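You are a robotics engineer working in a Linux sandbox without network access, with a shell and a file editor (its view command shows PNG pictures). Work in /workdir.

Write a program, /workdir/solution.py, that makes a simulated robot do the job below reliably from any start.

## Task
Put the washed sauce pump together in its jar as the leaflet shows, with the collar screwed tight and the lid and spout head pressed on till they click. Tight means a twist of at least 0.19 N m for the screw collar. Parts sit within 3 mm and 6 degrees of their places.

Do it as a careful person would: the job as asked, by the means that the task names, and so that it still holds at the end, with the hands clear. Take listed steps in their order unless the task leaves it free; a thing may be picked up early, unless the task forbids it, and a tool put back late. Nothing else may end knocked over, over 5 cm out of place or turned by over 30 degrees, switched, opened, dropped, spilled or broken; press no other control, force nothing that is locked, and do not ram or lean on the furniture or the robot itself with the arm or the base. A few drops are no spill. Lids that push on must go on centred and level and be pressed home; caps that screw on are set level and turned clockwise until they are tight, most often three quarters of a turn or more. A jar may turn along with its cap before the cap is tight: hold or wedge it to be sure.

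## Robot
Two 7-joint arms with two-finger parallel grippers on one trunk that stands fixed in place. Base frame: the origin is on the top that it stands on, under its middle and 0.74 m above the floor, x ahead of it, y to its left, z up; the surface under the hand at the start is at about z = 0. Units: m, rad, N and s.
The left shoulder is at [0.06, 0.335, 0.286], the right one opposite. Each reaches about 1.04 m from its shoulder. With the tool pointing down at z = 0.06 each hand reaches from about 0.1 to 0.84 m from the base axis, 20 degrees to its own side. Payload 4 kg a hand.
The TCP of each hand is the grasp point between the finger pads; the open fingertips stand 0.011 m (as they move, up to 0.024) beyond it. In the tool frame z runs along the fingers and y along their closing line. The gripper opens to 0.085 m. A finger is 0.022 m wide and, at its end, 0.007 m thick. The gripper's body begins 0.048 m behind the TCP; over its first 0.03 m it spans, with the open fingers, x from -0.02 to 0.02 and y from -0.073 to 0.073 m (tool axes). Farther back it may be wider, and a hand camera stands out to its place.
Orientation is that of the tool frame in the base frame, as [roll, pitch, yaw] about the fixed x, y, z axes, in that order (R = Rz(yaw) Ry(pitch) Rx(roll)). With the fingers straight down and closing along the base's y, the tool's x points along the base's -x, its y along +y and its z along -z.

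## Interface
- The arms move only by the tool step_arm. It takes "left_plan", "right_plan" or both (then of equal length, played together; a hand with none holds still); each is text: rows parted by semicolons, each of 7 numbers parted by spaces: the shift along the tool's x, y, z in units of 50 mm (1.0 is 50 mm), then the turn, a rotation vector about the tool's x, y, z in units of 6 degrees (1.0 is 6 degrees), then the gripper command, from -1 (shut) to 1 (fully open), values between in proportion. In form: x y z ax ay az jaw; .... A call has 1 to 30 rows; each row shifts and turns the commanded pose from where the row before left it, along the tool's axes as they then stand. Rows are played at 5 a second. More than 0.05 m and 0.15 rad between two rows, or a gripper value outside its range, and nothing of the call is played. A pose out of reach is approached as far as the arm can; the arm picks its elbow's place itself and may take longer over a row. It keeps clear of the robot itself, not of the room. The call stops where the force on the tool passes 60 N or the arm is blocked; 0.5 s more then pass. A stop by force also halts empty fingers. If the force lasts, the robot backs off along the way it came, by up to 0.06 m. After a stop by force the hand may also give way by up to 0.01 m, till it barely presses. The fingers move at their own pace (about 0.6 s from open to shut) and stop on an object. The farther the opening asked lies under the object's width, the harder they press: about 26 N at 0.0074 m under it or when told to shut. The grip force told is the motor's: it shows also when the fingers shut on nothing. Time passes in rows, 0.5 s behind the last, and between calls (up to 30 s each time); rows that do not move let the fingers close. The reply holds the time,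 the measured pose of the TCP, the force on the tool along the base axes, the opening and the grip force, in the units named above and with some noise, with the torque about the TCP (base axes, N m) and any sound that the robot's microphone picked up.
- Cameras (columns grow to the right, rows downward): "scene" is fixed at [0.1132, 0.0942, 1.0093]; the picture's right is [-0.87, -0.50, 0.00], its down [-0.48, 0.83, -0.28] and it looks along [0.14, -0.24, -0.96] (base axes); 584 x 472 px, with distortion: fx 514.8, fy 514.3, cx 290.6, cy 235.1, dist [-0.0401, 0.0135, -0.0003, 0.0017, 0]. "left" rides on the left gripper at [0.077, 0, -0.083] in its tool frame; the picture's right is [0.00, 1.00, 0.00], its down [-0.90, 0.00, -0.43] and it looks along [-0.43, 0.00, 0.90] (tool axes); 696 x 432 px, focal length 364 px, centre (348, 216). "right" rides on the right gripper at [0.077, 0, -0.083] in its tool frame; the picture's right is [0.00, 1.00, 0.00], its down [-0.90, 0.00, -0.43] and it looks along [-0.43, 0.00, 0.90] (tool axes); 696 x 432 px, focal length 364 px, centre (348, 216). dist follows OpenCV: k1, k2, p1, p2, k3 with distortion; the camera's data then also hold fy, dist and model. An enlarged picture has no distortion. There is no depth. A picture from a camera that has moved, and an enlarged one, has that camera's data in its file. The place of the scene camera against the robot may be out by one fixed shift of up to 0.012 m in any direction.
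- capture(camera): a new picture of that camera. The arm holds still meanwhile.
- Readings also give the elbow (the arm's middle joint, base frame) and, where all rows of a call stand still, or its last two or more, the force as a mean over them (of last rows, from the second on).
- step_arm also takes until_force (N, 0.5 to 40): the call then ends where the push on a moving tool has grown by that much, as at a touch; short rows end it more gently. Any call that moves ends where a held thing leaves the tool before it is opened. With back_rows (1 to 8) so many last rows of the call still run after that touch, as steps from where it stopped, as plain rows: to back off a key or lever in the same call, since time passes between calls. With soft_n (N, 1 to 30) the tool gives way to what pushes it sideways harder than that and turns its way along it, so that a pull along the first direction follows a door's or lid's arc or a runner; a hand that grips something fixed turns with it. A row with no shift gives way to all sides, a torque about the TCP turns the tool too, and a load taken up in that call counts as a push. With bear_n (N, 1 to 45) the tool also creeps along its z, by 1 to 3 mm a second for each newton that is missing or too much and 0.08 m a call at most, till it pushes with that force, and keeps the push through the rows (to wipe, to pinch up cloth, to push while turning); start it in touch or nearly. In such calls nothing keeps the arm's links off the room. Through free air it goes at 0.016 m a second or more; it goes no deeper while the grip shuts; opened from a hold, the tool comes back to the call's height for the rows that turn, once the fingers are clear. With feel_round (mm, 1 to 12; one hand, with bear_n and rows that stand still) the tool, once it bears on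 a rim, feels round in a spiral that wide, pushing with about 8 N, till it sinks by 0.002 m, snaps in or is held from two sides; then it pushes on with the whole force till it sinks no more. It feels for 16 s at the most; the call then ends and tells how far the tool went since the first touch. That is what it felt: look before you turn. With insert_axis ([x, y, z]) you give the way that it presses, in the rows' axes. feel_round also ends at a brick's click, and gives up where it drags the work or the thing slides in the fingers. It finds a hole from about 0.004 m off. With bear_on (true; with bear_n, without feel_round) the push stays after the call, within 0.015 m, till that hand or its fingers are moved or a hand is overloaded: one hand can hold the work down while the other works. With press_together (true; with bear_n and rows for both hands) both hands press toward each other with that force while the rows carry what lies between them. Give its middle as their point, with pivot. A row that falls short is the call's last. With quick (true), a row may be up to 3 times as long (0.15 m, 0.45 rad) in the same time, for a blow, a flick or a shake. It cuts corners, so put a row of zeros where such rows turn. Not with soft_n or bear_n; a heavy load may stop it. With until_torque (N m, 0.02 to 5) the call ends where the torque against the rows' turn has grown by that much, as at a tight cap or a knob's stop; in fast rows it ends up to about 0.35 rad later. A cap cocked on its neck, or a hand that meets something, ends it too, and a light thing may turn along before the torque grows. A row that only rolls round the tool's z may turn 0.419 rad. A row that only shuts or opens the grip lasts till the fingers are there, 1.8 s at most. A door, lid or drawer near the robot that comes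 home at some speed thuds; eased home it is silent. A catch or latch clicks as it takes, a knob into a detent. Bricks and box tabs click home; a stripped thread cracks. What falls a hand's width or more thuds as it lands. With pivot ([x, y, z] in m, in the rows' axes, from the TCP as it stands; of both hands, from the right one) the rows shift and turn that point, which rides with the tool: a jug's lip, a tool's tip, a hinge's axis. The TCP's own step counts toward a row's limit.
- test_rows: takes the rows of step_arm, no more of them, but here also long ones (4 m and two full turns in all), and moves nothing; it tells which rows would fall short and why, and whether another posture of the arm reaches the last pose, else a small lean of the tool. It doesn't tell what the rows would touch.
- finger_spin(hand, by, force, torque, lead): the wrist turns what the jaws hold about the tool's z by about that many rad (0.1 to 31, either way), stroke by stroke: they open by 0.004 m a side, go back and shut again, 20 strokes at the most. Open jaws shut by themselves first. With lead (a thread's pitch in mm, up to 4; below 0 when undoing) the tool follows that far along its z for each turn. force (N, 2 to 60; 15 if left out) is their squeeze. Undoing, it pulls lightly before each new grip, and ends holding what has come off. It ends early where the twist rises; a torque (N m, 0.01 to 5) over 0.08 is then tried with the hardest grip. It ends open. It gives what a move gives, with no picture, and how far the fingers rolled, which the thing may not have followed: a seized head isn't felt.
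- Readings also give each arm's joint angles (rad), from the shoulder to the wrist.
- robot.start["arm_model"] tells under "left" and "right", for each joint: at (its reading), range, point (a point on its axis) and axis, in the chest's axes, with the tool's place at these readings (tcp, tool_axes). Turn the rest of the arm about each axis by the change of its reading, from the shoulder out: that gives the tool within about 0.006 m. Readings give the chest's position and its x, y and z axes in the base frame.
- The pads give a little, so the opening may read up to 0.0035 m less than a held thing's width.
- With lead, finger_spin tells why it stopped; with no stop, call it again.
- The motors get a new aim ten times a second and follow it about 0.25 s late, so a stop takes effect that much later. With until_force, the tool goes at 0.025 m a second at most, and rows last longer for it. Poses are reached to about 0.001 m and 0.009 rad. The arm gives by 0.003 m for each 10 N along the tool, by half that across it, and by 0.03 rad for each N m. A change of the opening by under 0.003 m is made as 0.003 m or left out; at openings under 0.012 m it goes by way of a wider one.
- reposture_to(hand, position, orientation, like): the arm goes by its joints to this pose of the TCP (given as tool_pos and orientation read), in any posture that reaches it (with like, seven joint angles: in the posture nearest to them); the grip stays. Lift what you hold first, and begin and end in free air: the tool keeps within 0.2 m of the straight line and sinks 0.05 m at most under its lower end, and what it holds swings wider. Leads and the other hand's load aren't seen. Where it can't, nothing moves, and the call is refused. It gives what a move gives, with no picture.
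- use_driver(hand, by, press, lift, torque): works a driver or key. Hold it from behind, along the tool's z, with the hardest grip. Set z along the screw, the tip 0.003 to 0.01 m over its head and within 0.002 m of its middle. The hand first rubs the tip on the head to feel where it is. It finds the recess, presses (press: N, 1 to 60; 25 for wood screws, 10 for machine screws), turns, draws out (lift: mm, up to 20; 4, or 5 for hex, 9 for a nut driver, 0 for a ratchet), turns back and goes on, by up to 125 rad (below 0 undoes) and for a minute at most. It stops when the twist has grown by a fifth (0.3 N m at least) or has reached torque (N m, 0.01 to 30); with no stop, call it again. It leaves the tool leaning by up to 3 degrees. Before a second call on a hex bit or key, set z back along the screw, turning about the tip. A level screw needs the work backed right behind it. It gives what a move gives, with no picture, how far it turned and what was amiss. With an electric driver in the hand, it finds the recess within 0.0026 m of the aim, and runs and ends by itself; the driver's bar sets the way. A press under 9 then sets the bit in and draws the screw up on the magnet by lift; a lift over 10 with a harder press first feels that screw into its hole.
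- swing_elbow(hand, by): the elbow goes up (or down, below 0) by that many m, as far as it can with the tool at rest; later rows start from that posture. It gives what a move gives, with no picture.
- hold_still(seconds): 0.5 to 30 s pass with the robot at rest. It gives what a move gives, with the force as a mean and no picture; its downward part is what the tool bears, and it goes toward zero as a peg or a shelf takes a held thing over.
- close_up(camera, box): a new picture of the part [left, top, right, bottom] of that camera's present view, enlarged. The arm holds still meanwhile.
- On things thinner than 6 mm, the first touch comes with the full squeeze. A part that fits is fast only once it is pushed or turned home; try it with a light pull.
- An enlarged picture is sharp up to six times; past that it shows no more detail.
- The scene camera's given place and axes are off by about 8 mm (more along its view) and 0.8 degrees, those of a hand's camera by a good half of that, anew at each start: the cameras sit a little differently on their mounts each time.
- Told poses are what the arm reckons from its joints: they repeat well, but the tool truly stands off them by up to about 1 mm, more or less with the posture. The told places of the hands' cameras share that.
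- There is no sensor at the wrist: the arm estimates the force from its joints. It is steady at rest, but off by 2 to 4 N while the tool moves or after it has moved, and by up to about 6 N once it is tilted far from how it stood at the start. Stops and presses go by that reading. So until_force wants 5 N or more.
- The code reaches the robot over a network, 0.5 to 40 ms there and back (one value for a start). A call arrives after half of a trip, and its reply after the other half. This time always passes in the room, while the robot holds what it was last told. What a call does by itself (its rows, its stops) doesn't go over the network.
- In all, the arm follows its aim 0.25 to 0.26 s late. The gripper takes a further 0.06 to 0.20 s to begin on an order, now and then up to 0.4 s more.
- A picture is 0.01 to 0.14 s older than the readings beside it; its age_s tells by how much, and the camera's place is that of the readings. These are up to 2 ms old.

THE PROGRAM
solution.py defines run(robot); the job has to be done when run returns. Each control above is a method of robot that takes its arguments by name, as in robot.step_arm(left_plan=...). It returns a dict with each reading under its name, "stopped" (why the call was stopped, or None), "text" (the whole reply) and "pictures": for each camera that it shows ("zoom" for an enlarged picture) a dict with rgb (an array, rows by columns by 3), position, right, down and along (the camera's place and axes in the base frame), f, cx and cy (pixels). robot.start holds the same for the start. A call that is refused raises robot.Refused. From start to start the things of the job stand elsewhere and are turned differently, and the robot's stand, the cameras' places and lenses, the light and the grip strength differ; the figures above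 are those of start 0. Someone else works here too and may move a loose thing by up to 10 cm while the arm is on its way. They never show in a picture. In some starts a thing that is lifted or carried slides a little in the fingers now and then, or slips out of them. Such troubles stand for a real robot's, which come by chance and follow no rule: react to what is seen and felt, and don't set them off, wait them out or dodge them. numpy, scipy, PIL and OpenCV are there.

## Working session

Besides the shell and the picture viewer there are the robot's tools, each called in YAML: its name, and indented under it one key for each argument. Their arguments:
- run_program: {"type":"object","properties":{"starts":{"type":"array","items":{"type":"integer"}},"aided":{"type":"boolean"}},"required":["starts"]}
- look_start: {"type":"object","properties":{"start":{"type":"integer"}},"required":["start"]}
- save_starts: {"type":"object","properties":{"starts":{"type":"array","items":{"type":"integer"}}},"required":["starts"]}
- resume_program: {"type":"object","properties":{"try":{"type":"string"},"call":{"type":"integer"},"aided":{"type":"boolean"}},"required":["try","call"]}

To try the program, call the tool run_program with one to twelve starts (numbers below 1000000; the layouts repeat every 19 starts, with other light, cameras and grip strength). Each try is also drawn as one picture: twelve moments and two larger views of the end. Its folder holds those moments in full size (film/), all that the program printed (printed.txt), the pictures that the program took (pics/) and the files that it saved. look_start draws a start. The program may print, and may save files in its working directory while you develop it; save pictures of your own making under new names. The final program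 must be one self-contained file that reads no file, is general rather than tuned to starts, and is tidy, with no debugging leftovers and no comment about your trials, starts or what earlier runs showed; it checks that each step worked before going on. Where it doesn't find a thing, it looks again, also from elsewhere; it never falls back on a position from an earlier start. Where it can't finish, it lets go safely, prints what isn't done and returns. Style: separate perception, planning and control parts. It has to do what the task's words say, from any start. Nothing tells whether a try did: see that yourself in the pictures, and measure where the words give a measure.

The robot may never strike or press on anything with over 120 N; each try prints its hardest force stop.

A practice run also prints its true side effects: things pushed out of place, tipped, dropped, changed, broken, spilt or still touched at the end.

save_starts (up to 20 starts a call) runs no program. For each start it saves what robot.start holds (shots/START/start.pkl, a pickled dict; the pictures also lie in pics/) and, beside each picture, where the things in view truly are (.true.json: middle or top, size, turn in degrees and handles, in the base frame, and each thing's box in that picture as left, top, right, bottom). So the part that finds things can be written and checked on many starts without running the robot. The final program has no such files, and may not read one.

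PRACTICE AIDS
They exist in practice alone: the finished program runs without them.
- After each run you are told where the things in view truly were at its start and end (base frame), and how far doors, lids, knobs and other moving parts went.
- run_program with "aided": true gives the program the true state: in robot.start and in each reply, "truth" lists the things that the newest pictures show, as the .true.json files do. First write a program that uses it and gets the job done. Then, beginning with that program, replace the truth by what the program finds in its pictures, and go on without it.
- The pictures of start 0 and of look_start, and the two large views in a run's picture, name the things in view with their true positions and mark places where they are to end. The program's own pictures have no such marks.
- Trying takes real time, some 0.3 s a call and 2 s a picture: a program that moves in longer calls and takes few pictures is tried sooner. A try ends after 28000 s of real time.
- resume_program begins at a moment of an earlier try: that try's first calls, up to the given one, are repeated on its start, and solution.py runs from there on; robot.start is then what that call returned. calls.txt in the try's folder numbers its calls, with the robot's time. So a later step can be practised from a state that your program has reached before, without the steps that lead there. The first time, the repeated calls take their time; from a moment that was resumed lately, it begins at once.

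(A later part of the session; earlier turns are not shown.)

run_program:
  starts: [140,141,142,143,144,145,146,147]

```text
start 140: the program ran to its end; ended at 1203 s after 589 calls; force stops 0; side effects: none; picture: runs/048_start140/film.png
truly, at the start (base frame, m): sauce jar middle [0.299, -0.049, 0.05], turned -101.0 degrees; pump barrel middle [0.434, -0.183, 0.061], turned 80.0 degrees; valve ball middle [0.229, -0.302, 0.009], turned -110.0 degrees; pump spring middle [0.152, 0.062, 0.029], turned -114.0 degrees; pump plunger middle [0.157, -0.131, 0.048], turned -173.0 degrees; guide bush middle [0.325, -0.334, 0.009], turned -25.0 degrees; portion ring middle [0.407, -0.298, 0.008], turned 130.0 degrees; jar lid middle [0.24, 0.162, 0.017], turned 176.0 degrees; screw collar middle [0.449, -0.03, 0.018], turned -127.0 degrees; spout head middle [0.397, 0.23, 0.016], turned 118.0 degrees; leaflet middle [0.628, 0.006, 0.133], turned -91.0 degrees; ball rest middle [0.259, -0.185, 0.01], turned -90.0 degrees
truly, at the end (base frame, m): sauce jar middle [0.299, -0.049, 0.05], turned -101.0 degrees; portion ring middle [0.3, -0.05, 0.158], turned -163.0 degrees; jar lid middle [0.299, -0.049, 0.109], turned 170.0 degrees; screw collar middle [0.299, -0.049, 0.132], turned -127.0 degrees; spout head middle [0.264, -0.043, 0.196], turned -101.0 degrees
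The lid is in.
The barrel is in.
The ball is in.
The spring is in.
The plunger is in.
The bush is in.
The collar is in.
ring: it is no longer where it was seen
The ring is in.
The spout is in.

start 141: the program ran to its end; ended at 1067 s after 531 calls; force stops 0; side effects: none; picture: runs/048_start141/film.png
truly, at the start (base frame, m): sauce jar middle [0.282, -0.002, 0.05], turned 83.0 degrees; pump barrel middle [0.436, -0.042, 0.061], turned -120.0 degrees; valve ball middle [0.289, -0.427, 0.009], turned 63.0 degrees; pump spring middle [0.295, -0.272, 0.029], turned 148.0 degrees; pump plunger middle [0.422, -0.211, 0.048], turned -95.0 degrees; guide bush middle [0.348, -0.326, 0.009], turned -176.0 degrees; portion ring middle [0.264, -0.407, 0.008], turned 144.0 degrees; jar lid middle [0.226, 0.219, 0.017], turned -126.0 degrees; spout head middle [0.433, 0.358, 0.016], turned 68.0 degrees; leaflet middle [0.682, -0.039, 0.133], turned -89.0 degrees; ball rest middle [0.309, -0.135, 0.01], turned -90.0 degrees
truly, at the end (base frame, m): sauce jar middle [0.282, -0.002, 0.05], turned 83.0 degrees; portion ring middle [0.283, -0.002, 0.158], turned -125.0 degrees; jar lid middle [0.282, -0.002, 0.109], turned -97.0 degrees; screw collar middle [0.282, -0.002, 0.132], turned 99.0 degrees; spout head middle [0.318, -0.006, 0.196], turned 83.0 degrees
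The lid is in.
The barrel is in.
The ball is in.
The spring is in.
The plunger is in.
The bush is in.
The collar is in.
The ring is in.
The spout is in.

start 142: the program ran to its end; ended at 1078 s after 534 calls; force stops 0; side effects: none; picture: runs/048_start142/film.png
truly, at the start (base frame, m): sauce jar middle [0.385, 0.001, 0.05], turned 169.0 degrees; pump barrel middle [0.353, -0.24, 0.061], turned 26.0 degrees; valve ball middle [0.331, -0.374, 0.009], turned 11.0 degrees; pump spring middle [0.211, 0.016, 0.029], turned 122.0 degrees; pump plunger middle [0.092, -0.217, 0.048], turned -110.0 degrees; guide bush middle [0.251, -0.333, 0.009], turned -127.0 degrees; portion ring middle [0.142, 0.007, 0.008], turned -94.0 degrees; jar lid middle [0.189, 0.147, 0.017], turned 14.0 degrees; screw collar middle [0.387, 0.265, 0.018], turned 0.0 degrees; spout head middle [0.485, 0.375, 0.016], turned -119.0 degrees; leaflet middle [0.622, 0.04, 0.133], turned -88.0 degrees; ball rest middle [0.259, -0.135, 0.01], turned -90.0 degrees
truly, at the end (base frame, m): sauce jar middle [0.385, 0.001, 0.05], turned 169.0 degrees; portion ring middle [0.385, 0.0, 0.158], turned -65.0 degrees; jar lid middle [0.385, 0.001, 0.109], turned -11.0 degrees; screw collar middle [0.385, 0.001, 0.132], turned -24.0 degrees; spout head middle [0.391, 0.036, 0.195], turned 170.0 degrees
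The lid is in.
The barrel is in.
The ball is in.
The spring is in.
The plunger is in.
The bush is in.
The collar is in.
The ring is in.
The spout is in.

start 143: the program ran to its end; ended at 1652 s after 770 calls; force stops 0; side effects: none; picture: runs/048_start143/film.png
truly, at the start (base frame, m): sauce jar middle [0.243, -0.022, 0.05], turned 73.0 degrees; pump barrel middle [0.169, -0.374, 0.061], turned 64.0 degrees; valve ball middle [0.376, -0.434, 0.009], turned -53.0 degrees; pump spring middle [0.444, -0.336, 0.029], turned -146.0 degrees; pump plunger middle [0.383, -0.151, 0.048], turned 95.0 degrees; guide bush middle [0.274, -0.261, 0.009], turned 124.0 degrees; portion ring middle [0.319, -0.182, 0.008], turned -81.0 degrees; jar lid middle [0.127, 0.172, 0.017], turned 110.0 degrees; spout head middle [0.392, 0.115, 0.016], turned 83.0 degrees; leaflet middle [0.592, -0.021, 0.133], turned -84.0 degrees; ball rest middle [0.259, -0.185, 0.01], turned -90.0 degrees
truly, at the end (base frame, m): sauce jar middle [0.243, -0.022, 0.05], turned 73.0 degrees; pump plunger middle [0.243, -0.022, 0.146], turned 133.0 degrees; portion ring middle [0.243, -0.023, 0.158], turned -46.0 degrees; jar lid middle [0.243, -0.022, 0.109], turned 73.0 degrees; screw collar middle [0.243, -0.022, 0.132], turned 148.0 degrees; spout head middle [0.277, -0.032, 0.196], turned 75.0 degrees
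The lid is in.
The barrel is in.
The ball is in.
The spring is in.
The plunger is in.
The bush is in.
The collar is in.
The ring is in.
spout: stopped in row 12 (left hand): the held thing left the tool; the commanded pose is now the measured one
spout: stopped in row 7 (right hand): the held thing left the tool; the commanded pose is now the measured one
spout: stopped in row 8 (left hand): the arm was blocked (upper arm on something outside); the commanded pose is now the measured one
The spout is in.

start 144: the program ran to its end; ended at 1352 s after 669 calls; force stops 0; side effects: none; picture: runs/048_start144/film.png
truly, at the start (base frame, m): sauce jar middle [0.205, 0.094, 0.05], turned 9.0 degrees; pump barrel middle [0.326, -0.196, 0.061], turned -163.0 degrees; valve ball middle [0.425, -0.14, 0.009], turned -142.0 degrees; pump spring middle [0.095, -0.201, 0.029], turned -164.0 degrees; pump plunger middle [0.4, -0.204, 0.048], turned -77.0 degrees; guide bush middle [0.396, -0.052, 0.009], turned -80.0 degrees; portion ring middle [0.467, 0.027, 0.008], turned 123.0 degrees; jar lid middle [0.243, 0.316, 0.017], turned 160.0 degrees; screw collar middle [0.437, 0.205, 0.018], turned 78.0 degrees; spout head middle [0.38, 0.081, 0.016], turned -33.0 degrees; ball rest middle [0.259, -0.085, 0.01], turned -90.0 degrees; leaflet middle [0.638, 0.055, 0.133], turned -90.0 degrees
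truly, at the end (base frame, m): sauce jar middle [0.205, 0.094, 0.05], turned 9.0 degrees; portion ring middle [0.206, 0.093, 0.158], turned 92.0 degrees; jar lid middle [0.205, 0.094, 0.109], turned 99.0 degrees; screw collar middle [0.205, 0.094, 0.132], turned 53.0 degrees; spout head middle [0.211, 0.058, 0.196], turned 9.0 degrees
The lid is in.
The barrel is in.
The ball is in.
The spring is in.
plunger: stopped in row 13 (right hand): the held thing left the tool; the commanded pose is now the measured one
plunger: stopped in row 4 (right hand): the held thing left the tool; the commanded pose is now the measured one
The plunger is in.
The bush is in.
The collar is in.
The ring is in.
The spout is in.

start 145: the program ran to its end; ended at 1191 s after 572 calls; force stops 0; side effects: none; picture: runs/048_start145/film.png
truly, at the start (base frame, m): sauce jar middle [0.457, 0.086, 0.05], turned -3.0 degrees; pump barrel middle [0.385, -0.377, 0.061], turned 55.0 degrees; valve ball middle [0.448, -0.327, 0.009], turned 109.0 degrees; pump spring middle [0.319, 0.141, 0.029], turned -136.0 degrees; pump plunger middle [0.293, -0.173, 0.048], turned 34.0 degrees; guide bush middle [0.383, -0.134, 0.009], turned -9.0 degrees; portion ring middle [0.474, -0.116, 0.008], turned -107.0 degrees; jar lid middle [0.232, 0.274, 0.017], turned -3.0 degrees; screw collar middle [0.307, 0.388, 0.018], turned -167.0 degrees; spout head middle [0.397, 0.241, 0.016], turned -141.0 degrees; leaflet middle [0.665, 0.048, 0.133], turned -88.0 degrees; ball rest middle [0.309, -0.085, 0.01], turned -90.0 degrees
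truly, at the end (base frame, m): sauce jar middle [0.457, 0.086, 0.05], turned -3.0 degrees; pump plunger middle [0.457, 0.086, 0.146], turned 34.0 degrees; portion ring middle [0.458, 0.085, 0.158], turned -18.0 degrees; jar lid middle [0.457, 0.086, 0.109], turned -3.0 degrees; screw collar middle [0.457, 0.086, 0.132], turned 139.0 degrees; spout head middle [0.455, 0.05, 0.196], turned -3.0 degrees
The lid is in.
The barrel is in.
The ball is in.
The spring is in.
The plunger is in.
The bush is in.
The collar is in.
ring: stopped in row 17 (right hand): the held thing left the tool; the commanded pose is now the measured one
The ring is in.
The spout is in.

start 146: the program ran to its end; ended at 1149 s after 564 calls; force stops 0; side effects: none; picture: runs/048_start146/film.png
truly, at the start (base frame, m): sauce jar middle [0.421, 0.108, 0.05], turned -24.0 degrees; pump barrel middle [0.545, -0.114, 0.061], turned 156.0 degrees; valve ball middle [0.511, 0.245, 0.009], turned 27.0 degrees; pump spring middle [0.232, 0.082, 0.029], turned 15.0 degrees; pump plunger middle [0.53, -0.181, 0.048], turned -174.0 degrees; portion ring middle [0.395, -0.182, 0.008], turned -153.0 degrees; jar lid middle [0.345, 0.299, 0.017], turned -87.0 degrees; screw collar middle [0.211, 0.404, 0.018], turned -10.0 degrees; spout head middle [0.399, 0.436, 0.016], turned -132.0 degrees; leaflet middle [0.651, 0.202, 0.133], turned -86.0 degrees; ball rest middle [0.309, -0.035, 0.01], turned -90.0 degrees
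truly, at the end (base frame, m): sauce jar middle [0.421, 0.108, 0.05], turned -24.0 degrees; pump plunger middle [0.422, 0.108, 0.146], turned -144.0 degrees; portion ring middle [0.422, 0.108, 0.158], turned -124.0 degrees; jar lid middle [0.421, 0.108, 0.109], turned -114.0 degrees; screw collar middle [0.421, 0.108, 0.132], turned -64.0 degrees; spout head middle [0.407, 0.075, 0.196], turned -24.0 degrees
The lid is in.
The barrel is in.
The ball is in.
The spring is in.
The plunger is in.
The bush is in.
The collar is in.
The ring is in.
spout: it is no longer where it was seen
The spout is in.

start 147: the program ran to its end; ended at 1082 s after 528 calls; force stops 0; side effects: none; picture: runs/048_start147/film.png
truly, at the start (base frame, m): sauce jar middle [0.373, 0.006, 0.05], turned -106.0 degrees; pump barrel middle [0.534, -0.05, 0.061], turned -59.0 degrees; valve ball middle [0.26, -0.317, 0.009], turned 60.0 degrees; pump spring middle [0.23, -0.077, 0.029], turned -23.0 degrees; pump plunger middle [0.152, -0.083, 0.048], turned 56.0 degrees; guide bush middle [0.495, -0.302, 0.009], turned 118.0 degrees; portion ring middle [0.363, -0.39, 0.008], turned 131.0 degrees; jar lid middle [0.312, 0.233, 0.017], turned -95.0 degrees; screw collar middle [0.444, 0.402, 0.018], turned 87.0 degrees; spout head middle [0.483, 0.272, 0.016], turned -156.0 degrees; ball rest middle [0.309, -0.135, 0.01], turned -90.0 degrees; leaflet middle [0.688, 0.005, 0.133], turned -90.0 degrees
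truly, at the end (base frame, m): sauce jar middle [0.373, 0.006, 0.05], turned -106.0 degrees; portion ring middle [0.374, 0.006, 0.158], turned -168.0 degrees; jar lid middle [0.373, 0.006, 0.109], turned -105.0 degrees; screw collar middle [0.373, 0.006, 0.132], turned 33.0 degrees; spout head middle [0.339, 0.015, 0.195], turned -105.0 degrees
The lid is in.
The barrel is in.
The ball is in.
The spring is in.
The plunger is in.
The bush is in.
The collar is in.
The ring is in.
The spout is in.
```

```bash
cd /workdir; cmp solution.py dev/solution_v3.py && echo same; ls runs/048_start143; wc -l src/* dev/src_ctx10/* 2>/dev/null | tail -30; cat runs/048_start143/printed.txt
```

```text
same
calls.txt
film
film.png
pics
printed.txt
solution.py
    28 src/00_head.py
   106 src/10_geometry.py
   202 src/20_shapes.py
   106 src/25_parts.py
    72 src/27_hand.py
   248 src/30_edges.py
   211 src/35_finding.py
   288 src/50_planning.py
   137 src/60_control.py
   228 src/70_bench.py
   372 src/80_job.py
    28 dev/src_ctx10/00_head.py
   106 dev/src_ctx10/10_geometry.py
   202 dev/src_ctx10/20_shapes.py
   106 dev/src_ctx10/25_parts.py
    72 dev/src_ctx10/27_hand.py
   248 dev/src_ctx10/30_edges.py
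   211 dev/src_ctx10/35_finding.py
   288 dev/src_ctx10/50_planning.py
   137 dev/src_ctx10/60_control.py
   228 dev/src_ctx10/70_bench.py
   372 dev/src_ctx10/80_job.py
  3996 total
The lid is in.
The barrel is in.
The ball is in.
The spring is in.
The plunger is in.
The bush is in.
The collar is in.
The ring is in.
spout: stopped in row 12 (left hand): the held thing left the tool; the commanded pose is now the measured one
spout: stopped in row 7 (right hand): the held thing left the tool; the commanded pose is now the measured one
spout: stopped in row 8 (left hand): the arm was blocked (upper arm on something outside); the commanded pose is now the measured one
The spout is in.
```

```bash
cd /workdir; wc -l runs/048_start143/calls.txt; grep -n -i "block\|outside" runs/048_start143/* 2>/dev/null | cut -c1-400 | head; head -5 runs/048_start143/calls.txt | cut -c1-300
```

```text
770 runs/048_start143/calls.txt
runs/048_start143/printed.txt:11:spout: stopped in row 8 (left hand): the arm was blocked (upper arm on something outside); the commanded pose is now the measured one
1 11.3 s reposture_to
2 22.6 s reposture_to
3 23.6 s hold_still
4 23.6 s capture
5 23.7 s capture
```

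```bash
cd /workdir; cat src/50_planning.py
```

```text
# ======================================================================================
# Planning: where the hands can go, and how a part is best taken and put down
# ======================================================================================

SIDES = dict(left=1, right=-1)
UPPER_ARM, FOREARM, WRIST = 0.4207, 0.3144, 0.3095
JOINT_SIGNS = dict(left=np.array([-1, 1, 1, 1, 1, 1, 1]), right=np.array([1, 1, -1, 1, -1, 1, -1]))
WALLS = (0.72, 0.65)    # how near the walls of the nook may be, ahead and to the sides
ELBOW_OUT = 0.565       # how far out to its side an elbow may go
OTHER_HAND = -0.3       # how far over to the other side a hand may go
TRAVEL_HEIGHT = 0.32    # an empty hand passes over everything at this height
PAD = 0.008             # a part is held this far behind the fingertips
MOST_LEAN = 1.1         # how far from plumb the hand may lean
YAWS = np.arange(24) * np.pi / 12


def shoulder(side):
    return np.array([0.06, 0.3354 * SIDES[side], 0.2859])


def joints_for(side, pose):
    """The joint angles that bring the tool to the pose with the elbow up."""
    span = pose[:3, 3] - WRIST * pose[:3, 2] - shoulder(side)
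    swing = np.arctan2(span[1], span[0])
    elbow = np.arccos(np.clip((span @ span - UPPER_ARM ** 2 - FOREARM ** 2) / (2 * UPPER_ARM * FOREARM), -1, 1))
    lean = np.arctan2(np.hypot(*span[:2]), span[2])
    lean -= np.arctan2(FOREARM * np.sin(elbow), UPPER_ARM + FOREARM * np.cos(elbow))
    wrist = turn([0, -lean - elbow, 0]) @ turn([0, 0, -swing]) @ pose[:3, :3] @ np.diag([-1, -1, 1])
    twist = np.arctan2(wrist[1, 2], wrist[0, 2])
    wrist = turn([0, 0, -twist]) @ wrist
    bend, roll = np.arctan2(wrist[0, 2], wrist[2, 2]), np.arctan2(wrist[1, 0], wrist[1, 1])
    return np.array([swing, lean, 0, elbow, twist, bend, roll]) * JOINT_SIGNS[side]


def leeway(side, pose):
    """How far the arm is from its limits, a flip of its wrist, the walls and the other arm; below 0 it is barred."""
    joints = joints_for(side, pose)
    swing, _, _, elbow, twist, bend, roll = np.abs(joints)
    elbow_out = shoulder("left")[1] - UPPER_ARM * np.sin(joints[0]) * np.sin(joints[1])
    unflipped = bend * (np.cos(twist) + np.sin(twist))
    spots = transform(pose, [(0, 0, -0.02), (0.05, 0, -0.1), (0, 0, -WRIST)])[:, :2] * (1, SIDES[side])
    from_other_arm = np.linalg.norm(spots - shoulder("right")[:2], axis=1).min()
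    room = min(np.min(WALLS - spots) - 0.055, ELBOW_OUT - elbow_out, from_other_arm - 0.135,
               spots[:, 1].min() - OTHER_HAND)
    return min(elbow - 0.3, 2.53 - elbow, 2.04 - bend, 2.7 - roll, 2.2 - swing, unflipped, 5 * room)


def strain(side, pose):
    """A cost for working at the pose and straight above it; infinite where the arm cannot."""
    least, roll = min(leeway(side, pose), leeway(side, overhead(pose))), joints_for(side, pose)[6]
    if least < 0.04 or abs(joints_for(side, overhead(pose))[6] - roll) > 2:
        return np.inf
    return 3 * max(0.2 - least, 0) + 0.12 * abs(roll) + 3 * max(-SIDES[side] * pose[1, 3], 0)


def overhead(pose):
    return raised(pose, max(TRAVEL_HEIGHT - pose[2, 3], 0))


def clearance(pose, boxes, obstacles):
    """The least gap, up to 3 cm, between boxes that ride on the tool and the obstacles, which are points."""
    local = transform(inverse(pose), obstacles)
    around = Box(np.min([box.low for box in boxes], axis=0), np.max([box.high for box in boxes], axis=0))
    local = local[around.gap(local) < 0.03]
    return min(box.gap(local).min(initial=0.03) for box in boxes)


def lowest_point(pose, boxes):
    return transform(pose, np.vstack([box.corners for box in boxes]))[:, 2].min()


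def lookouts(side, far=False):
    """Poses from which a hand's camera sees its half of the table; the first is where the hand waits."""
    places = [(0.33, 0.44, -90, 0), (0.33, 0.2, -90, 0), (0.33, 0.0, -90, 0), (0.33, 0.1, 0, 15)]
    if far:
        places += [(0.34, 0.3, 90, 0), (0.48, 0.45, 60, 0), (0.26, 0.52, 180, 0), (0.3, 0.12, 180, 0)]
    sign = SIDES[side]
    return [tool_pose((x, sign * y, 0.38), sign * np.radians(yaw), np.radians(pitch)) for x, y, yaw, pitch in places]


def calibration_poses(side, jar):
    """Poses that show the jar from all round, from near by and from farther off."""
    facing = np.arctan2(*(shoulder(side) - jar[:3, 3])[1::-1])
    rolls = np.array([-2.35, -0.8, 0.8, 2.35]) * SIDES[side]
    far = [tool_pose(jar[:3, 3] + TRAVEL_HEIGHT * UP - 0.1 * heading(yaw), yaw) for yaw in facing + rolls]
    near = [tool_pose(jar[:3, 3] + 0.17 * UP, yaw) for yaw in facing - rolls]
    return [pose for pose in far + near if leeway(side, pose) > 0]


def viewpoint(side, joints, points, screens, obstacles, eyes):
    """A pose high over the points from which the hand's camera sees them well, and not as the eyes did; or None."""
    target, hand = points.mean(axis=0), hand_boxes(0.085)

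    def cost(pose):
        if leeway(side, pose) < 0.04 or clearance(pose, hand, obstacles) < 0.025:
            return np.inf
        eye = transform(pose, HAND_CAMERA)
        likeness = sum(max(0.55 - np.linalg.norm(unit(eye - target) - unit(other - target)), 0) for other in eyes)
        return (10 * hidden_from(eye, points, screens).mean() + 8 * likeness + 6 * (1 + pose[2, 2])
                + 0.2 * np.abs(joints_for(side, pose) - joints).max() + min(strain(side, pose), 3))

    poses = [tool_pose(target + (TRAVEL_HEIGHT - target[2]) * (UP - np.tan(pitch) * heading(yaw)), yaw, pitch)
             for yaw in YAWS[::2] for pitch in (0, 0.3, 0.6, -0.6)]
    best = min(poses, key=cost)
    return best if np.isfinite(cost(best)) else None


def fingers_down(side, roll, point, spot):
    """The pose with the fingers straight down, and the wrist near this roll, that has a spot of the tool at a point."""
    poses = [tool_pose(point, yaw) @ make_pose(-spot) for yaw in YAWS]
    best = min(poses, key=lambda pose: strain(side, pose) + 0.3 * abs(joints_for(side, pose)[6] - roll))
    if np.isinf(strain(side, best)):
        raise Trouble("the hand cannot stand straight over it")
    return best


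@dataclass
class Grasp:
    """A way to take a part."""
    part: Part
    side: str
    tool: np.ndarray
    place: float            # where the pads meet the part, along its axis
    width: float            # what the fingers close on
    opening: float          # how wide they come
    cost: float

    def is_like(self, other):
        return (self.side == other.side and distance(self.tool, other.tool) < 0.012
                and angle_between(self.tool, other.tool) < 0.3)


def approaches(part, pose):
    """Ways to come at the part as it lies: the place along its axis, its width there, the tool's turn and a cost."""
    def rotation(yaw, pitch):
        return tool_pose(np.zeros(3), yaw, pitch)[:3, :3]

    axis, steep = pose[:3, 2], np.linspace(-0.78, 0.78, 7)
    if is_standing(pose):
        for yaw, pitch in product(YAWS, (0, 0.2, 0.35, 0.5, 0.7, -0.2, -0.35, -0.6)):
            cost = 3 * abs(pitch) + 0.5 * (pitch < 0)
            yield part.hold + PAD, part.width, turn_onto(UP, axis) @ rotation(yaw, pitch), cost
    elif is_overturned(pose):
        for place, yaw, pitch in product(part.places, YAWS[::2], steep):
            yield place, part.waist, turn_onto(-UP, axis) @ rotation(yaw, pitch), abs(pitch)
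    else:
        along, length = np.arctan2(axis[1], axis[0]), 2 * part.thing.shape.middle[2]
        for yaw, pitch in product((along, along + np.pi), steep):
            for (rank, place), bank in product(enumerate(part.places), (0, -0.2, 0.2, -0.4, 0.4)):
                yield place, part.waist, turn(bank * axis) @ rotation(yaw, pitch), abs(pitch) + 4 * abs(bank) + rank / 2
            if length < 0.06:
                by_the_ends = turn_onto(heading(along), axis) @ rotation(yaw + np.pi / 2, pitch)
                yield length / 2, length, by_the_ends, abs(pitch) + 4


def grasps(part, pose, obstacles):
    """The ways to take the part from above where it lies, the cheapest first."""
    body, found = transform(pose, part.thing.shape.surface), []
    floor = pose[2, 3] + part.hold if is_standing(pose) else body[:, 2].min() + MM
    obstacles = obstacles[np.linalg.norm(obstacles[:, :2] - pose[:2, 3], axis=1) < 0.45]
    for place, width, rotation, cost in approaches(part, pose):
        aimed = make_pose(transform(pose, place * UP), rotation) @ make_pose((PAD - fingertip(width)) * UP)
        upward = unit(UP - rotation[2, 1] * rotation[:, 1])
        bite = np.abs(upward @ rotation) @ (0.011, 0, PAD)
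        for spare in (0.02, 0.01, 0.006):
            hand = hand_boxes(width + spare)
            retreat = max(floor - lowest_point(aimed, hand[4:] + hand_boxes(width)[4:]), 0) / upward[2]
            tool = shifted(aimed, retreat * upward)
            strains = {side: strain(side, tool) for side in SIDES}
            if np.isinf(min(strains.values())) or clearance(tool, hand_boxes(width + 8 * MM), body) < 1.5 * MM:
                break
            gap = min(clearance(raised(tool, height), hand, obstacles) for height in (0, 0.03, 0.06, 0.1))
            if gap > 1.5 * MM and lowest_point(tool, hand[:4]) > 8 * MM and bite - retreat > 2.5 * MM:
                total = cost + 200 * max(0.012 - gap, 0) + 100 * (0.02 - spare)
                found += [Grasp(part, side, tool, place, width, width + spare, total + strains[side]) for side in SIDES]
                if gap > 0.012:
                    break
    return sorted((grasp for grasp in found if np.isfinite(grasp.cost)), key=lambda grasp: grasp.cost)


def loaded_hand(grasp, hold):
    """Boxes round the hand and the part that it holds."""
    body = transform(hold, grasp.part.thing.shape.surface)
    return hand_boxes(grasp.width) + [Box(body.min(axis=0), body.max(axis=0))]


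def plan_transfer(options, pose, goals_for, obstacles, lift=0.0):
    """The cheapest of the grasps, and the tool's pose at the goal; or None.

    goals_for(grasp) gives (the part's pose, a cost). The hand has to be free from lift above the goal upwards.
    """
    best, least = None, np.inf
    for grasp in options:
        side, hold, hand = grasp.side, inverse(grasp.tool) @ pose, hand_boxes(grasp.opening)
        for goal, cost in goals_for(grasp) if grasp.cost < least else ():
            tool = goal @ inverse(hold)
            drop = max(2 * MM - lowest_point(tool, hand), 0)
            cost += grasp.cost + 100 * drop
            if cost >= least or drop > grasp.part.may_drop:
                continue
            tool = raised(tool, drop)
            cost += strain(side, tool) + 0.2 * abs(joints_for(side, tool)[6] - joints_for(side, grasp.tool)[6])
            if (cost < least and all(clearance(raised(tool, lift + height), hand, obstacles) > 5 * MM
                                     for height in (0, 0.05, 0.1))
                    and route(side, raised(grasp.tool, 0.03), raised(tool, 0.03), loaded_hand(grasp, hold), obstacles)):
                best, least = (grasp, tool), cost
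    return best


def plan_insertion(part, pose, options, obstacles, jar, top):
    """A transfer to the jar, whose parts so far reach up to top. The spout is to point over the label."""
    height = max(part.seat, top - part.hold)
    quarters = [turned(raised(jar, height), quarter * np.pi / 2) for quarter in range(4)]
    if part.name == "spout":
        goals = zip(quarters, (0, 6, 6, 6))
    elif part.name == "lid":
        goals = zip(quarters, (0, 0, 0, 0))
    else:
        goals = ((upright(*jar[:2, 3], height, yaw), 0) for yaw in YAWS[::2])
    goals = list(goals)
    return plan_transfer(options, pose, lambda grasp: goals, obstacles, lift=0.02)


def free_places(thing, lie, near, obstacles):
    """Poses on the table that leave room round the thing in this lie, with a cost for the way there."""
    low = cKDTree(obstacles[:, :2])
    for spot, yaw in product(product(np.arange(0.2, 0.57, 0.06), np.arange(-0.48, 0.49, 0.06)), YAWS[::2]):
        pose = upright(*spot, 0, yaw) @ lie
        room = low.query(transform(pose, thing.shape.samples)[:, :2])[0].min()
        if room > 0.03:
            yield pose, 3 * ground_distance(pose, near) + 20 * max(0.06 - room, 0)


def plan_righting(part, pose, options, obstacles):
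    """A transfer that stands a fallen part up on a free spot, or that lays an overturned one on its side."""
    standing = list(free_places(part.thing, part.thing.lies[0], pose, obstacles))

    def goals_for(grasp):
        if is_overturned(pose):
            rotations = [turn(sign * np.pi / 2 * grasp.tool[:3, 1]) for sign in (-1, 1)]
        else:
            rotations = [turn_onto(pose[:3, 2], UP)]
        for rotation in rotations:
            lean = np.arccos(-rotation[2] @ grasp.tool[:3, 2])
            if lean < MOST_LEAN:
                lie = part.thing.shape.resting(rotation @ pose[:3, :3])
                yield from ((place @ lie, cost + 2 * lean ** 2) for place, cost in standing)

    return plan_transfer(options, pose, goals_for, obstacles)


def plan_shift(part, pose, options, obstacles):
    """A transfer that leaves the part as it lies, but elsewhere: in the open, where it can be stood up."""
    lie = part.thing.on_table(pose)
    lie = shifted(lie, -part.thing.middle(lie) * (1, 1, 0))
    goals = []
    for goal, cost in free_places(part.thing, lie, pose, obstacles):
        axis = goal[:3, 2]
        pitch = 0 if is_standing(goal) else -0.78
        tool = tool_pose(part.thing.middle(goal), np.arctan2(axis[1], axis[0]), pitch)
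        if ground_distance(goal, pose) > 0.05 and clearance(tool, hand_boxes(0.085), obstacles) > 0.01:
            goals.append((goal, cost + 2 * min(strain(side, tool) for side in SIDES)))
    goals = sorted(goals, key=lambda goal: goal[1])[:100]
    return plan_transfer(options, pose, lambda grasp: goals, obstacles)


def route(side, start, end, boxes, obstacles):
    """Poses that lead from over the start to over the end at the lowest safe height, or None."""
    twist = wrap(np.arctan2(*end[1::-1, 1]) - np.arctan2(*start[1::-1, 1]))
    for spin in (twist, twist - np.copysign(2 * np.pi, twist)):
        for height in np.arange(max(start[2, 3], end[2, 3]), 0.45, 0.015):
            first, last = raised(start, height - start[2, 3]), turned(raised(end, height - end[2, 3]), -spin)
            count = int(max(distance(first, last) / 0.015, (angle_between(first, last) + abs(spin)) / 0.12)) + 2
            path = [turned(blend(first, last, share), share * spin) for share in np.linspace(0, 1, count)]
            if any(leeway(side, pose) < 0 for pose in path):
                break
            if all(clearance(pose, boxes, obstacles) > 0.025 for pose in path):
                return path
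    return None


def lowest_release(tool, hand, obstacles, reach):
    """How far, up to reach, the tool can sink from this pose before the hand comes too near anything."""
    for depth in np.arange(0, reach, MM):
        if clearance(raised(tool, -depth - MM), hand, obstacles) < 1.5 * MM:
            return depth
    return reach
```

```bash
cd /workdir; cat src/60_control.py; cat src/70_bench.py
```

```text
# ======================================================================================
# Control
# ======================================================================================

class Arm:
    """One arm: its latest readings, the pose that it was last sent to, and its moves."""
    ROW_SHIFT, ROW_TURN, ROWS_PER_CALL = 0.05, np.radians(6), 30
    WIDEST, CAREFUL_BELOW = 0.085, 0.2

    def __init__(self, robot, side, sounds):
        self.robot, self.side, self.sounds = robot, side, sounds
        self.read(robot.start)
        self.aim, self.asked_opening = self.pose, min(self.opening, self.WIDEST)

    @property
    def roll(self):
        return self.joints[6]

    def read(self, reply):
        """Takes in a reply. Returns why its call was stopped, or None."""
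        rotation = Rotation.from_euler("xyz", reply[f"{self.side}_orientation"]).as_matrix()
        self.pose = make_pose(reply[f"{self.side}_tool_pos"], rotation)
        self.force = np.array(reply[f"{self.side}_force"])
        self.twist = reply[f"{self.side}_ft_torque"][2]
        self.joints = np.array(reply[f"{self.side}_joint angles"])
        self.elbow = reply[f"{self.side}_elbow"]
        self.opening, self.clock = reply[f"{self.side}_opening"], reply["time"]
        self.sounds += re.findall("snap|pop", " ".join(re.findall("heard:.*", reply["text"])))
        self.at_rest = False
        return reply["stopped"]

    def row(self, start, end):
        step = inverse(start) @ end
        numbers = [*step[:3, 3] / self.ROW_SHIFT, *rotvec_of(step[:3, :3]) / self.ROW_TURN,
                   2 * self.asked_opening / self.WIDEST - 1]
        return " ".join(f"{number:.6f}" for number in numbers)

    def tuck_elbow(self):
        """A turning hand makes the elbow stray. Lifts it again if need be; returns how far the hand may now turn."""
        if abs(self.joints[2]) > 0.3 and abs(self.elbow[1]) > ELBOW_OUT - 0.08:
            self.read(self.robot.swing_elbow(hand=self.side, by=0.3))
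        return np.clip((ELBOW_OUT - abs(self.elbow[1])) / 0.2, 0.15, 0.9)

    def follow(self, poses, **options):
        """Plays one row for each pose. Returns why it stopped early, or None."""
        while poses:
            turns = np.cumsum([angle_between(a, b) for a, b in zip([self.aim, *poses], poses[:self.ROWS_PER_CALL])])
            count = np.count_nonzero(turns < self.tuck_elbow())
            part, poses = [self.aim, *poses[:count]], poses[count:]
            plan = "; ".join(self.row(a, b) for a, b in zip(part, part[1:]))
            reply = self.robot.step_arm(**{f"{self.side}_plan": plan}, **options)
            stopped = self.read(reply) or ("it is out of reach" if "out of reach" in reply["text"] else None)
            self.aim = self.pose if stopped else part[-1]
            if stopped or distance(self.pose, self.aim) > 0.012:
                return stopped or "the arm is held back"
        return None

    def line(self, goals, step):
        poses = []
        for start, end in zip([self.aim, *goals], goals):
            count = int(max(distance(start, end) / step - 1e-6, angle_between(start, end) / 0.13)) + 1
            poses += [blend(start, end, (i + 1) / count) for i in range(count)]
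        return poses

    def move(self, *goals, step=0.03, rest=0):
        """Goes straight from goal to goal by step metres a row, then stays there for rest rows."""
        stopped = self.follow(self.line(goals, step) + [goals[-1]] * rest)
        if stopped:
            raise Trouble(stopped)

    def feel(self, goal, force, step=5 * MM):
        """Goes straight for the goal till the push has grown by force. Returns whether it was stopped."""
        return bool(self.follow(self.line([goal], step), until_force=force))

    def trim(self, goal):
        """Makes up for what the tool stands off the goal that it was sent to."""
        for _ in range(2):
            self.settle()
            if distance(self.pose, goal) < 0.25 * MM and angle_between(self.pose, goal) < 0.003:
                break
            self.move(goal @ inverse(self.pose) @ self.aim)

    def descend(self, goal, step=0.03):
        """Comes down to the goal: briskly at first, and with care where things may stand."""
        careful = raised(goal, max(self.CAREFUL_BELOW - goal[2, 3], 0))
        if self.aim[2, 3] > careful[2, 3] + MM:
            self.move(careful, step=step)
        if distance(self.aim, goal) > 0.1 * MM and self.feel(goal, 10):
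            raise Trouble("the hand was stopped on its way down")

    def rise(self):
        """Goes straight up into free air, even if the fingers come off something on the way."""
        if self.aim[2, 3] < TRAVEL_HEIGHT - MM:
            stopped = self.follow(self.line([overhead(self.aim)], 0.03))
            if "left the tool" in (stopped or ""):
                self.rise()
            elif self.pose[2, 3] < TRAVEL_HEIGHT - 0.03:
                raise Trouble(stopped)

    def swing(self, goal):
        """Goes to the goal by its joints. Returns False if the robot finds no way there."""
        try:
            stopped = self.read(self.robot.reposture_to(
                hand=self.side, position=goal[:3, 3].tolist(), like=joints_for(self.side, goal).tolist(),
                orientation=Rotation.from_matrix(goal[:3, :3]).as_euler("xyz").tolist()))
        except self.robot.Refused:
            return False
        self.aim = self.pose if stopped else goal
        if stopped:
            raise Trouble(stopped)
        return True

    def travel(self, goal):
        """Rises, swings over the table, if need be by a detour, and comes down to the goal."""
        self.rise()
        if not (self.swing(overhead(goal)) or self.swing(lookouts(self.side)[1]) and self.swing(overhead(goal))):
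            raise Trouble("the arm finds no way there")
        self.descend(goal)

    def set_fingers(self, opening):
        self.asked_opening = float(np.clip(opening, 0, self.WIDEST))
        self.follow([self.aim] * 5)

    def holds(self, width):
        return self.asked_opening == 0 and abs(self.opening - width) < 4.5 * MM

    def screw(self, angle, pitch, twist):
        """Turns what lies between the fingers clockwise, stroke by stroke. Returns whether the twist was reached."""
        stopped = self.read(self.robot.finger_spin(hand=self.side, by=angle, force=20, torque=twist, lead=pitch / MM))
        self.aim, self.asked_opening = self.pose, self.opening
        return "twist" in (stopped or "")

    def settle(self):
        if not self.at_rest:
            self.read(self.robot.hold_still(seconds=0.5))
            self.at_rest = True
# ======================================================================================
# The job
# ======================================================================================

LIKELY = 0.2            # the least rating of a place in wide views
TABLE = ((-0.02, 0.82), (-0.72, 0.72))
WORKTOP = ((0.04, 0.64), (-0.6, 0.6))
FAR_EDGE = ((0.45, 0.8), (-0.36, 0.36))


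class Bench:
    """The two hands with their cameras, what they have heard, and where they have seen the things."""

    def __init__(self, robot):
        self.sounds, self.side, self.poses, self.stack = [], "right", {}, ["jar"]
        self.arms = {side: Arm(robot, side, self.sounds) for side in SIDES}
        self.cameras = {side: Camera(robot, arm) for side, arm in self.arms.items()}

    @property
    def arm(self):
        return self.arms[self.side]

    @property
    def camera(self):
        return self.cameras[self.side]

    @property
    def sides(self):
        """Both hands, the working one first."""
        return sorted(SIDES, key=lambda side: side != self.side)

    @property
    def top(self):
        """How high the jar and the parts in it reach."""
        return max(THINGS[name].shape.heights(self.poses[name])[1] for name in self.stack)

    def screens(self, *but):
        return FIXTURES + [(THINGS[name].bulk or THINGS[name].shape, pose) for name, pose in self.poses.items()
                           if name not in but]

    def obstacles(self, *but):
        return np.vstack([transform(pose, shape.surface) for shape, pose in self.screens(*but)])

    def neighbours(self, part):
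        """The loose parts that lie next to this one, the nearest first."""
        body = cKDTree(transform(self.poses[part.name], part.thing.shape.surface))
        gaps = [(body.query(transform(self.poses[other.name], other.thing.shape.samples))[0].min(), other)
                for other in PARTS if other.name in self.poses and other.name not in (part.name, *self.stack)]
        return [other for gap, other in sorted(gaps, key=lambda pair: pair[0]) if gap < 0.04]

    def use(self, side):
        """Makes this hand the working one, while the other waits out of the way."""
        if side != self.side:
            self.arm.travel(lookouts(self.side)[0])
            self.side = side

    def past_fingers(self, view):
        return view.behind([(Shape(*hand_boxes(self.arm.opening)[4:]), self.arm.pose)])

    def look(self):
        return self.past_fingers(self.camera.look())

    def zoom(self, name, pose, margin=0.012):
        """An enlarged view of the thing at the pose, behind all else that is known."""
        points = transform(pose, THINGS[name].shape.surface)
        open_to_view = ~hidden_from((self.arm.pose @ self.camera.mount)[:3, 3], points, self.screens(name))
        view = self.past_fingers(self.camera.zoom(points[open_to_view] if open_to_view.any() else points, margin))
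        return view.behind(view.screens + self.screens(name))

    def tour(self, far=False):
        """Wide views of the table from both hands."""
        views = []
        for side in self.sides:
            self.use(side)
            for pose in lookouts(side, far):
                self.arm.travel(pose)
                views.append(self.look())
        return views

    def is_over_jar(self, name):
        return name in self.poses and ground_distance(self.poses[name], self.poses["jar"]) < 0.02

    def place(self, name, pose):
        """Notes a thing's pose. The jar and its lid take along all that is in them."""
        if name in self.stack and name in self.poses:
            old = self.poses[name]
            quarter_turn = THINGS[name].period
            moved = upright(*pose[:2, 3], old[2, 3], yaw_of(old) + wrap(yaw_of(pose) - yaw_of(old), quarter_turn))
            self.poses.update({member: moved @ inverse(old) @ self.poses[member] for member in self.poses
                               if self.is_over_jar(member)})
        else:
            self.poses[name] = pose

    def add_to_stack(self, part):
        jar, yaw = self.poses["jar"], yaw_of(self.poses[part.name])
        self.poses[part.name] = upright(*jar[:2, 3], part.home, yaw - wrap(yaw - yaw_of(jar), np.pi / 2))
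        self.stack.append(part.name)

    def measure(self, name, guess, reach):
        """The fit of a resting thing near the guess, from where the hand is now."""
        return fit_resting(THINGS[name], guess, self.zoom(name, guess, reach + 0.004), reach)

    def inspect(self, name, guess):
        """Goes to look closely for a thing near the guess: at a loose one from two sides, at the jar from one.

        The fit counts for less where much of the thing is hidden, and for more while the camera is not yet true.
        """
        thing, views = THINGS[name], []
        screens = self.screens(name, *(part.name for part in PARTS if self.is_over_jar(part.name)))
        points = transform(guess, thing.shape.samples)
        sideways = points[:, 1].mean()
        self.use(self.side if SIDES[self.side] * sideways > -0.05 else "left" if sideways > 0 else "right")
        for _ in range(1 if name in self.stack else 2):
            eyes = [view.eye for view in views]
            tool = viewpoint(self.side, self.arm.joints, points, screens, self.obstacles(), eyes)
            if tool is None:
                return Fit(guess, 0.0)
            self.arm.travel(tool)
            views.append(self.zoom(name, guess, 0.02))
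        fit = fit_resting(thing, guess, *views, 0.014) if name in self.stack else fit_loose(thing, guess, views, 0.015)
        hidden = min(hidden_from(view.eye, transform(fit.pose, thing.shape.samples), screens).mean() for view in views)
        return Fit(fit.pose, fit.support * min(1.4 * (1 - hidden), 1) * (1 if self.camera.calibrated else 1.3))

    def candidates(self, name, views, region):
        """Where the wide views may show the thing: on the table, or fallen onto the jar."""
        thing = THINGS[name]
        views = [view.behind(view.screens + self.screens(*(self.stack if name in self.stack else [name])))
                 for view in views]
        if name in self.stack:
            places = scan(thing, thing.lies, views, region, self.poses[name][2, 3] if name in self.poses else 0.0)
        else:
            shelf = 0.106 if "lid" in self.stack else 0.096
            places = scan(thing, thing.lies, views, region)
            places += scan(thing, thing.lies, views, np.add.outer(self.poses["jar"][:2, 3], (-0.06, 0.05)), shelf)
        return [fit.pose for fit in distinct(thing, places) if fit.support > LIKELY]

    def guesses(self, name):
        """Where to look for a thing: where it was last seen, then where ever wider searches may show it."""
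        if name in self.poses:
            yield self.poses[name] if name in self.stack else THINGS[name].on_table(self.poses[name])
        yield from self.candidates(name, [self.look()], WORKTOP)[:2]
        yield from self.candidates(name, self.tour(), WORKTOP)[:3]
        for _ in range(2):
            yield from self.candidates(name, self.tour(far=True), TABLE)[:3]

    def locate(self, name):
        """Finds a thing and notes its pose. A doubtful fit is only taken when no sure one turns up."""
        fits = []
        for guess in self.guesses(name):
            fits.append(self.inspect(name, guess))
            if fits[-1].support > THINGS[name].sure:
                break
        if not fits or best_of(fits).support < THINGS[name].credible:
            raise DeadEnd(f"the {name} is nowhere to be seen")
        self.place(name, best_of(fits).pose)

    def locate_stack(self):
        self.locate("lid" if "lid" in self.stack else "jar")

    def find_threaded(self, part):
        """Whether a part that was last known to be over the jar now sits on its axis; notes its pose if so."""
        if not self.is_over_jar(part.name):
            return False
        roll = self.arm.roll
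        pose = self.look_along_axis(part, roll)
        if pose is None:
            self.locate_stack()
            pose = self.look_along_axis(part, roll - np.copysign(np.pi / 2, roll))
        if pose is not None:
            self.poses[part.name] = pose
        return pose is not None

    def look_along_axis(self, part, roll):
        """The pose of the part on the jar's axis or in the barrel's bore, or None; seen with this roll of the wrist."""
        last = self.poses[part.name]
        home = upright(*self.poses["jar"][:2, 3], part.home, yaw_of(last))
        top = home[:3, 3] + (max(part.thing.shape.heights(last)[1], self.top) - part.home) * UP
        if part.covers:
            self.arm.travel(fingers_down(self.side, roll, top + 0.15 * UP, self.camera.mount[:3, 3]))
            return home if covers_dark(self.poses["barrel"], self.zoom(part.name, home), *part.covers) else None
        self.arm.travel(fingers_down(self.side, roll, top + 0.06 * UP, np.zeros(3)))
        self.arm.set_fingers(Arm.WIDEST)
        rise = max(last[2, 3] - part.home, 0)
        view = self.zoom(part.name, raised(home, min(rise, 0.01)), 0.012 + rise / 2)
        fit = fit_threaded(part.thing, home, view, rise + 3 * MM)
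        return fit.pose if fit.support > part.thing.credible else None

    def review(self, views, *but):
        """Brings the places of the loose things up to date, as far as the wide views can tell."""
        for name, thing in THINGS.items():
            if name in self.stack or name in but:
                continue
            screened = [view.behind(view.screens + self.screens(name)) for view in views]
            known = name in self.poses
            if known and (rate(thing, self.poses[name], screened) or Fit(None, 1)).support > LIKELY / 2:
                continue
            if known or len(views) > 1:
                places = scan(thing, thing.lies if known else thing.lies[:1], screened,
                              FAR_EDGE if name == "leaflet" else WORKTOP)
                if places and places[0].support > LIKELY:
                    self.poses[name] = places[0].pose

    def survey(self):
        """Finds the jar, sets both cameras true on it, and then finds all else."""
        self.use("left")
        self.arm.travel(lookouts("left")[0])
        self.locate("jar")
        jar_views = [view for side in self.sides for view in self.calibrate_camera(side)]
        views = self.tour()
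        self.review(views)
        jar_views = [view.behind(view.screens + self.screens("jar")) for view in jar_views + views]
        self.poses["jar"] = face_label(self.poses["jar"], jar_views)

    def calibrate_camera(self, side):
        """Finds how this hand's camera truly sits. Returns the views of the jar that this took."""
        for _ in range(3):
            self.use(side)
            views = []
            for pose in calibration_poses(side, self.poses["jar"]):
                self.arm.travel(pose)
                views.append(self.zoom("jar", self.poses["jar"], 0.02))
            correction, fit = calibrate(THINGS["jar"], self.poses["jar"], views)
            if fit.support > 0.55:
                self.camera.mount, self.camera.calibrated = self.camera.mount @ correction, True
                self.place("jar", fit.pose)
                return [view.corrected(correction) for view in views]
            self.locate("jar")
        raise DeadEnd(f"the {side} hand's views of the jar do not agree")
```

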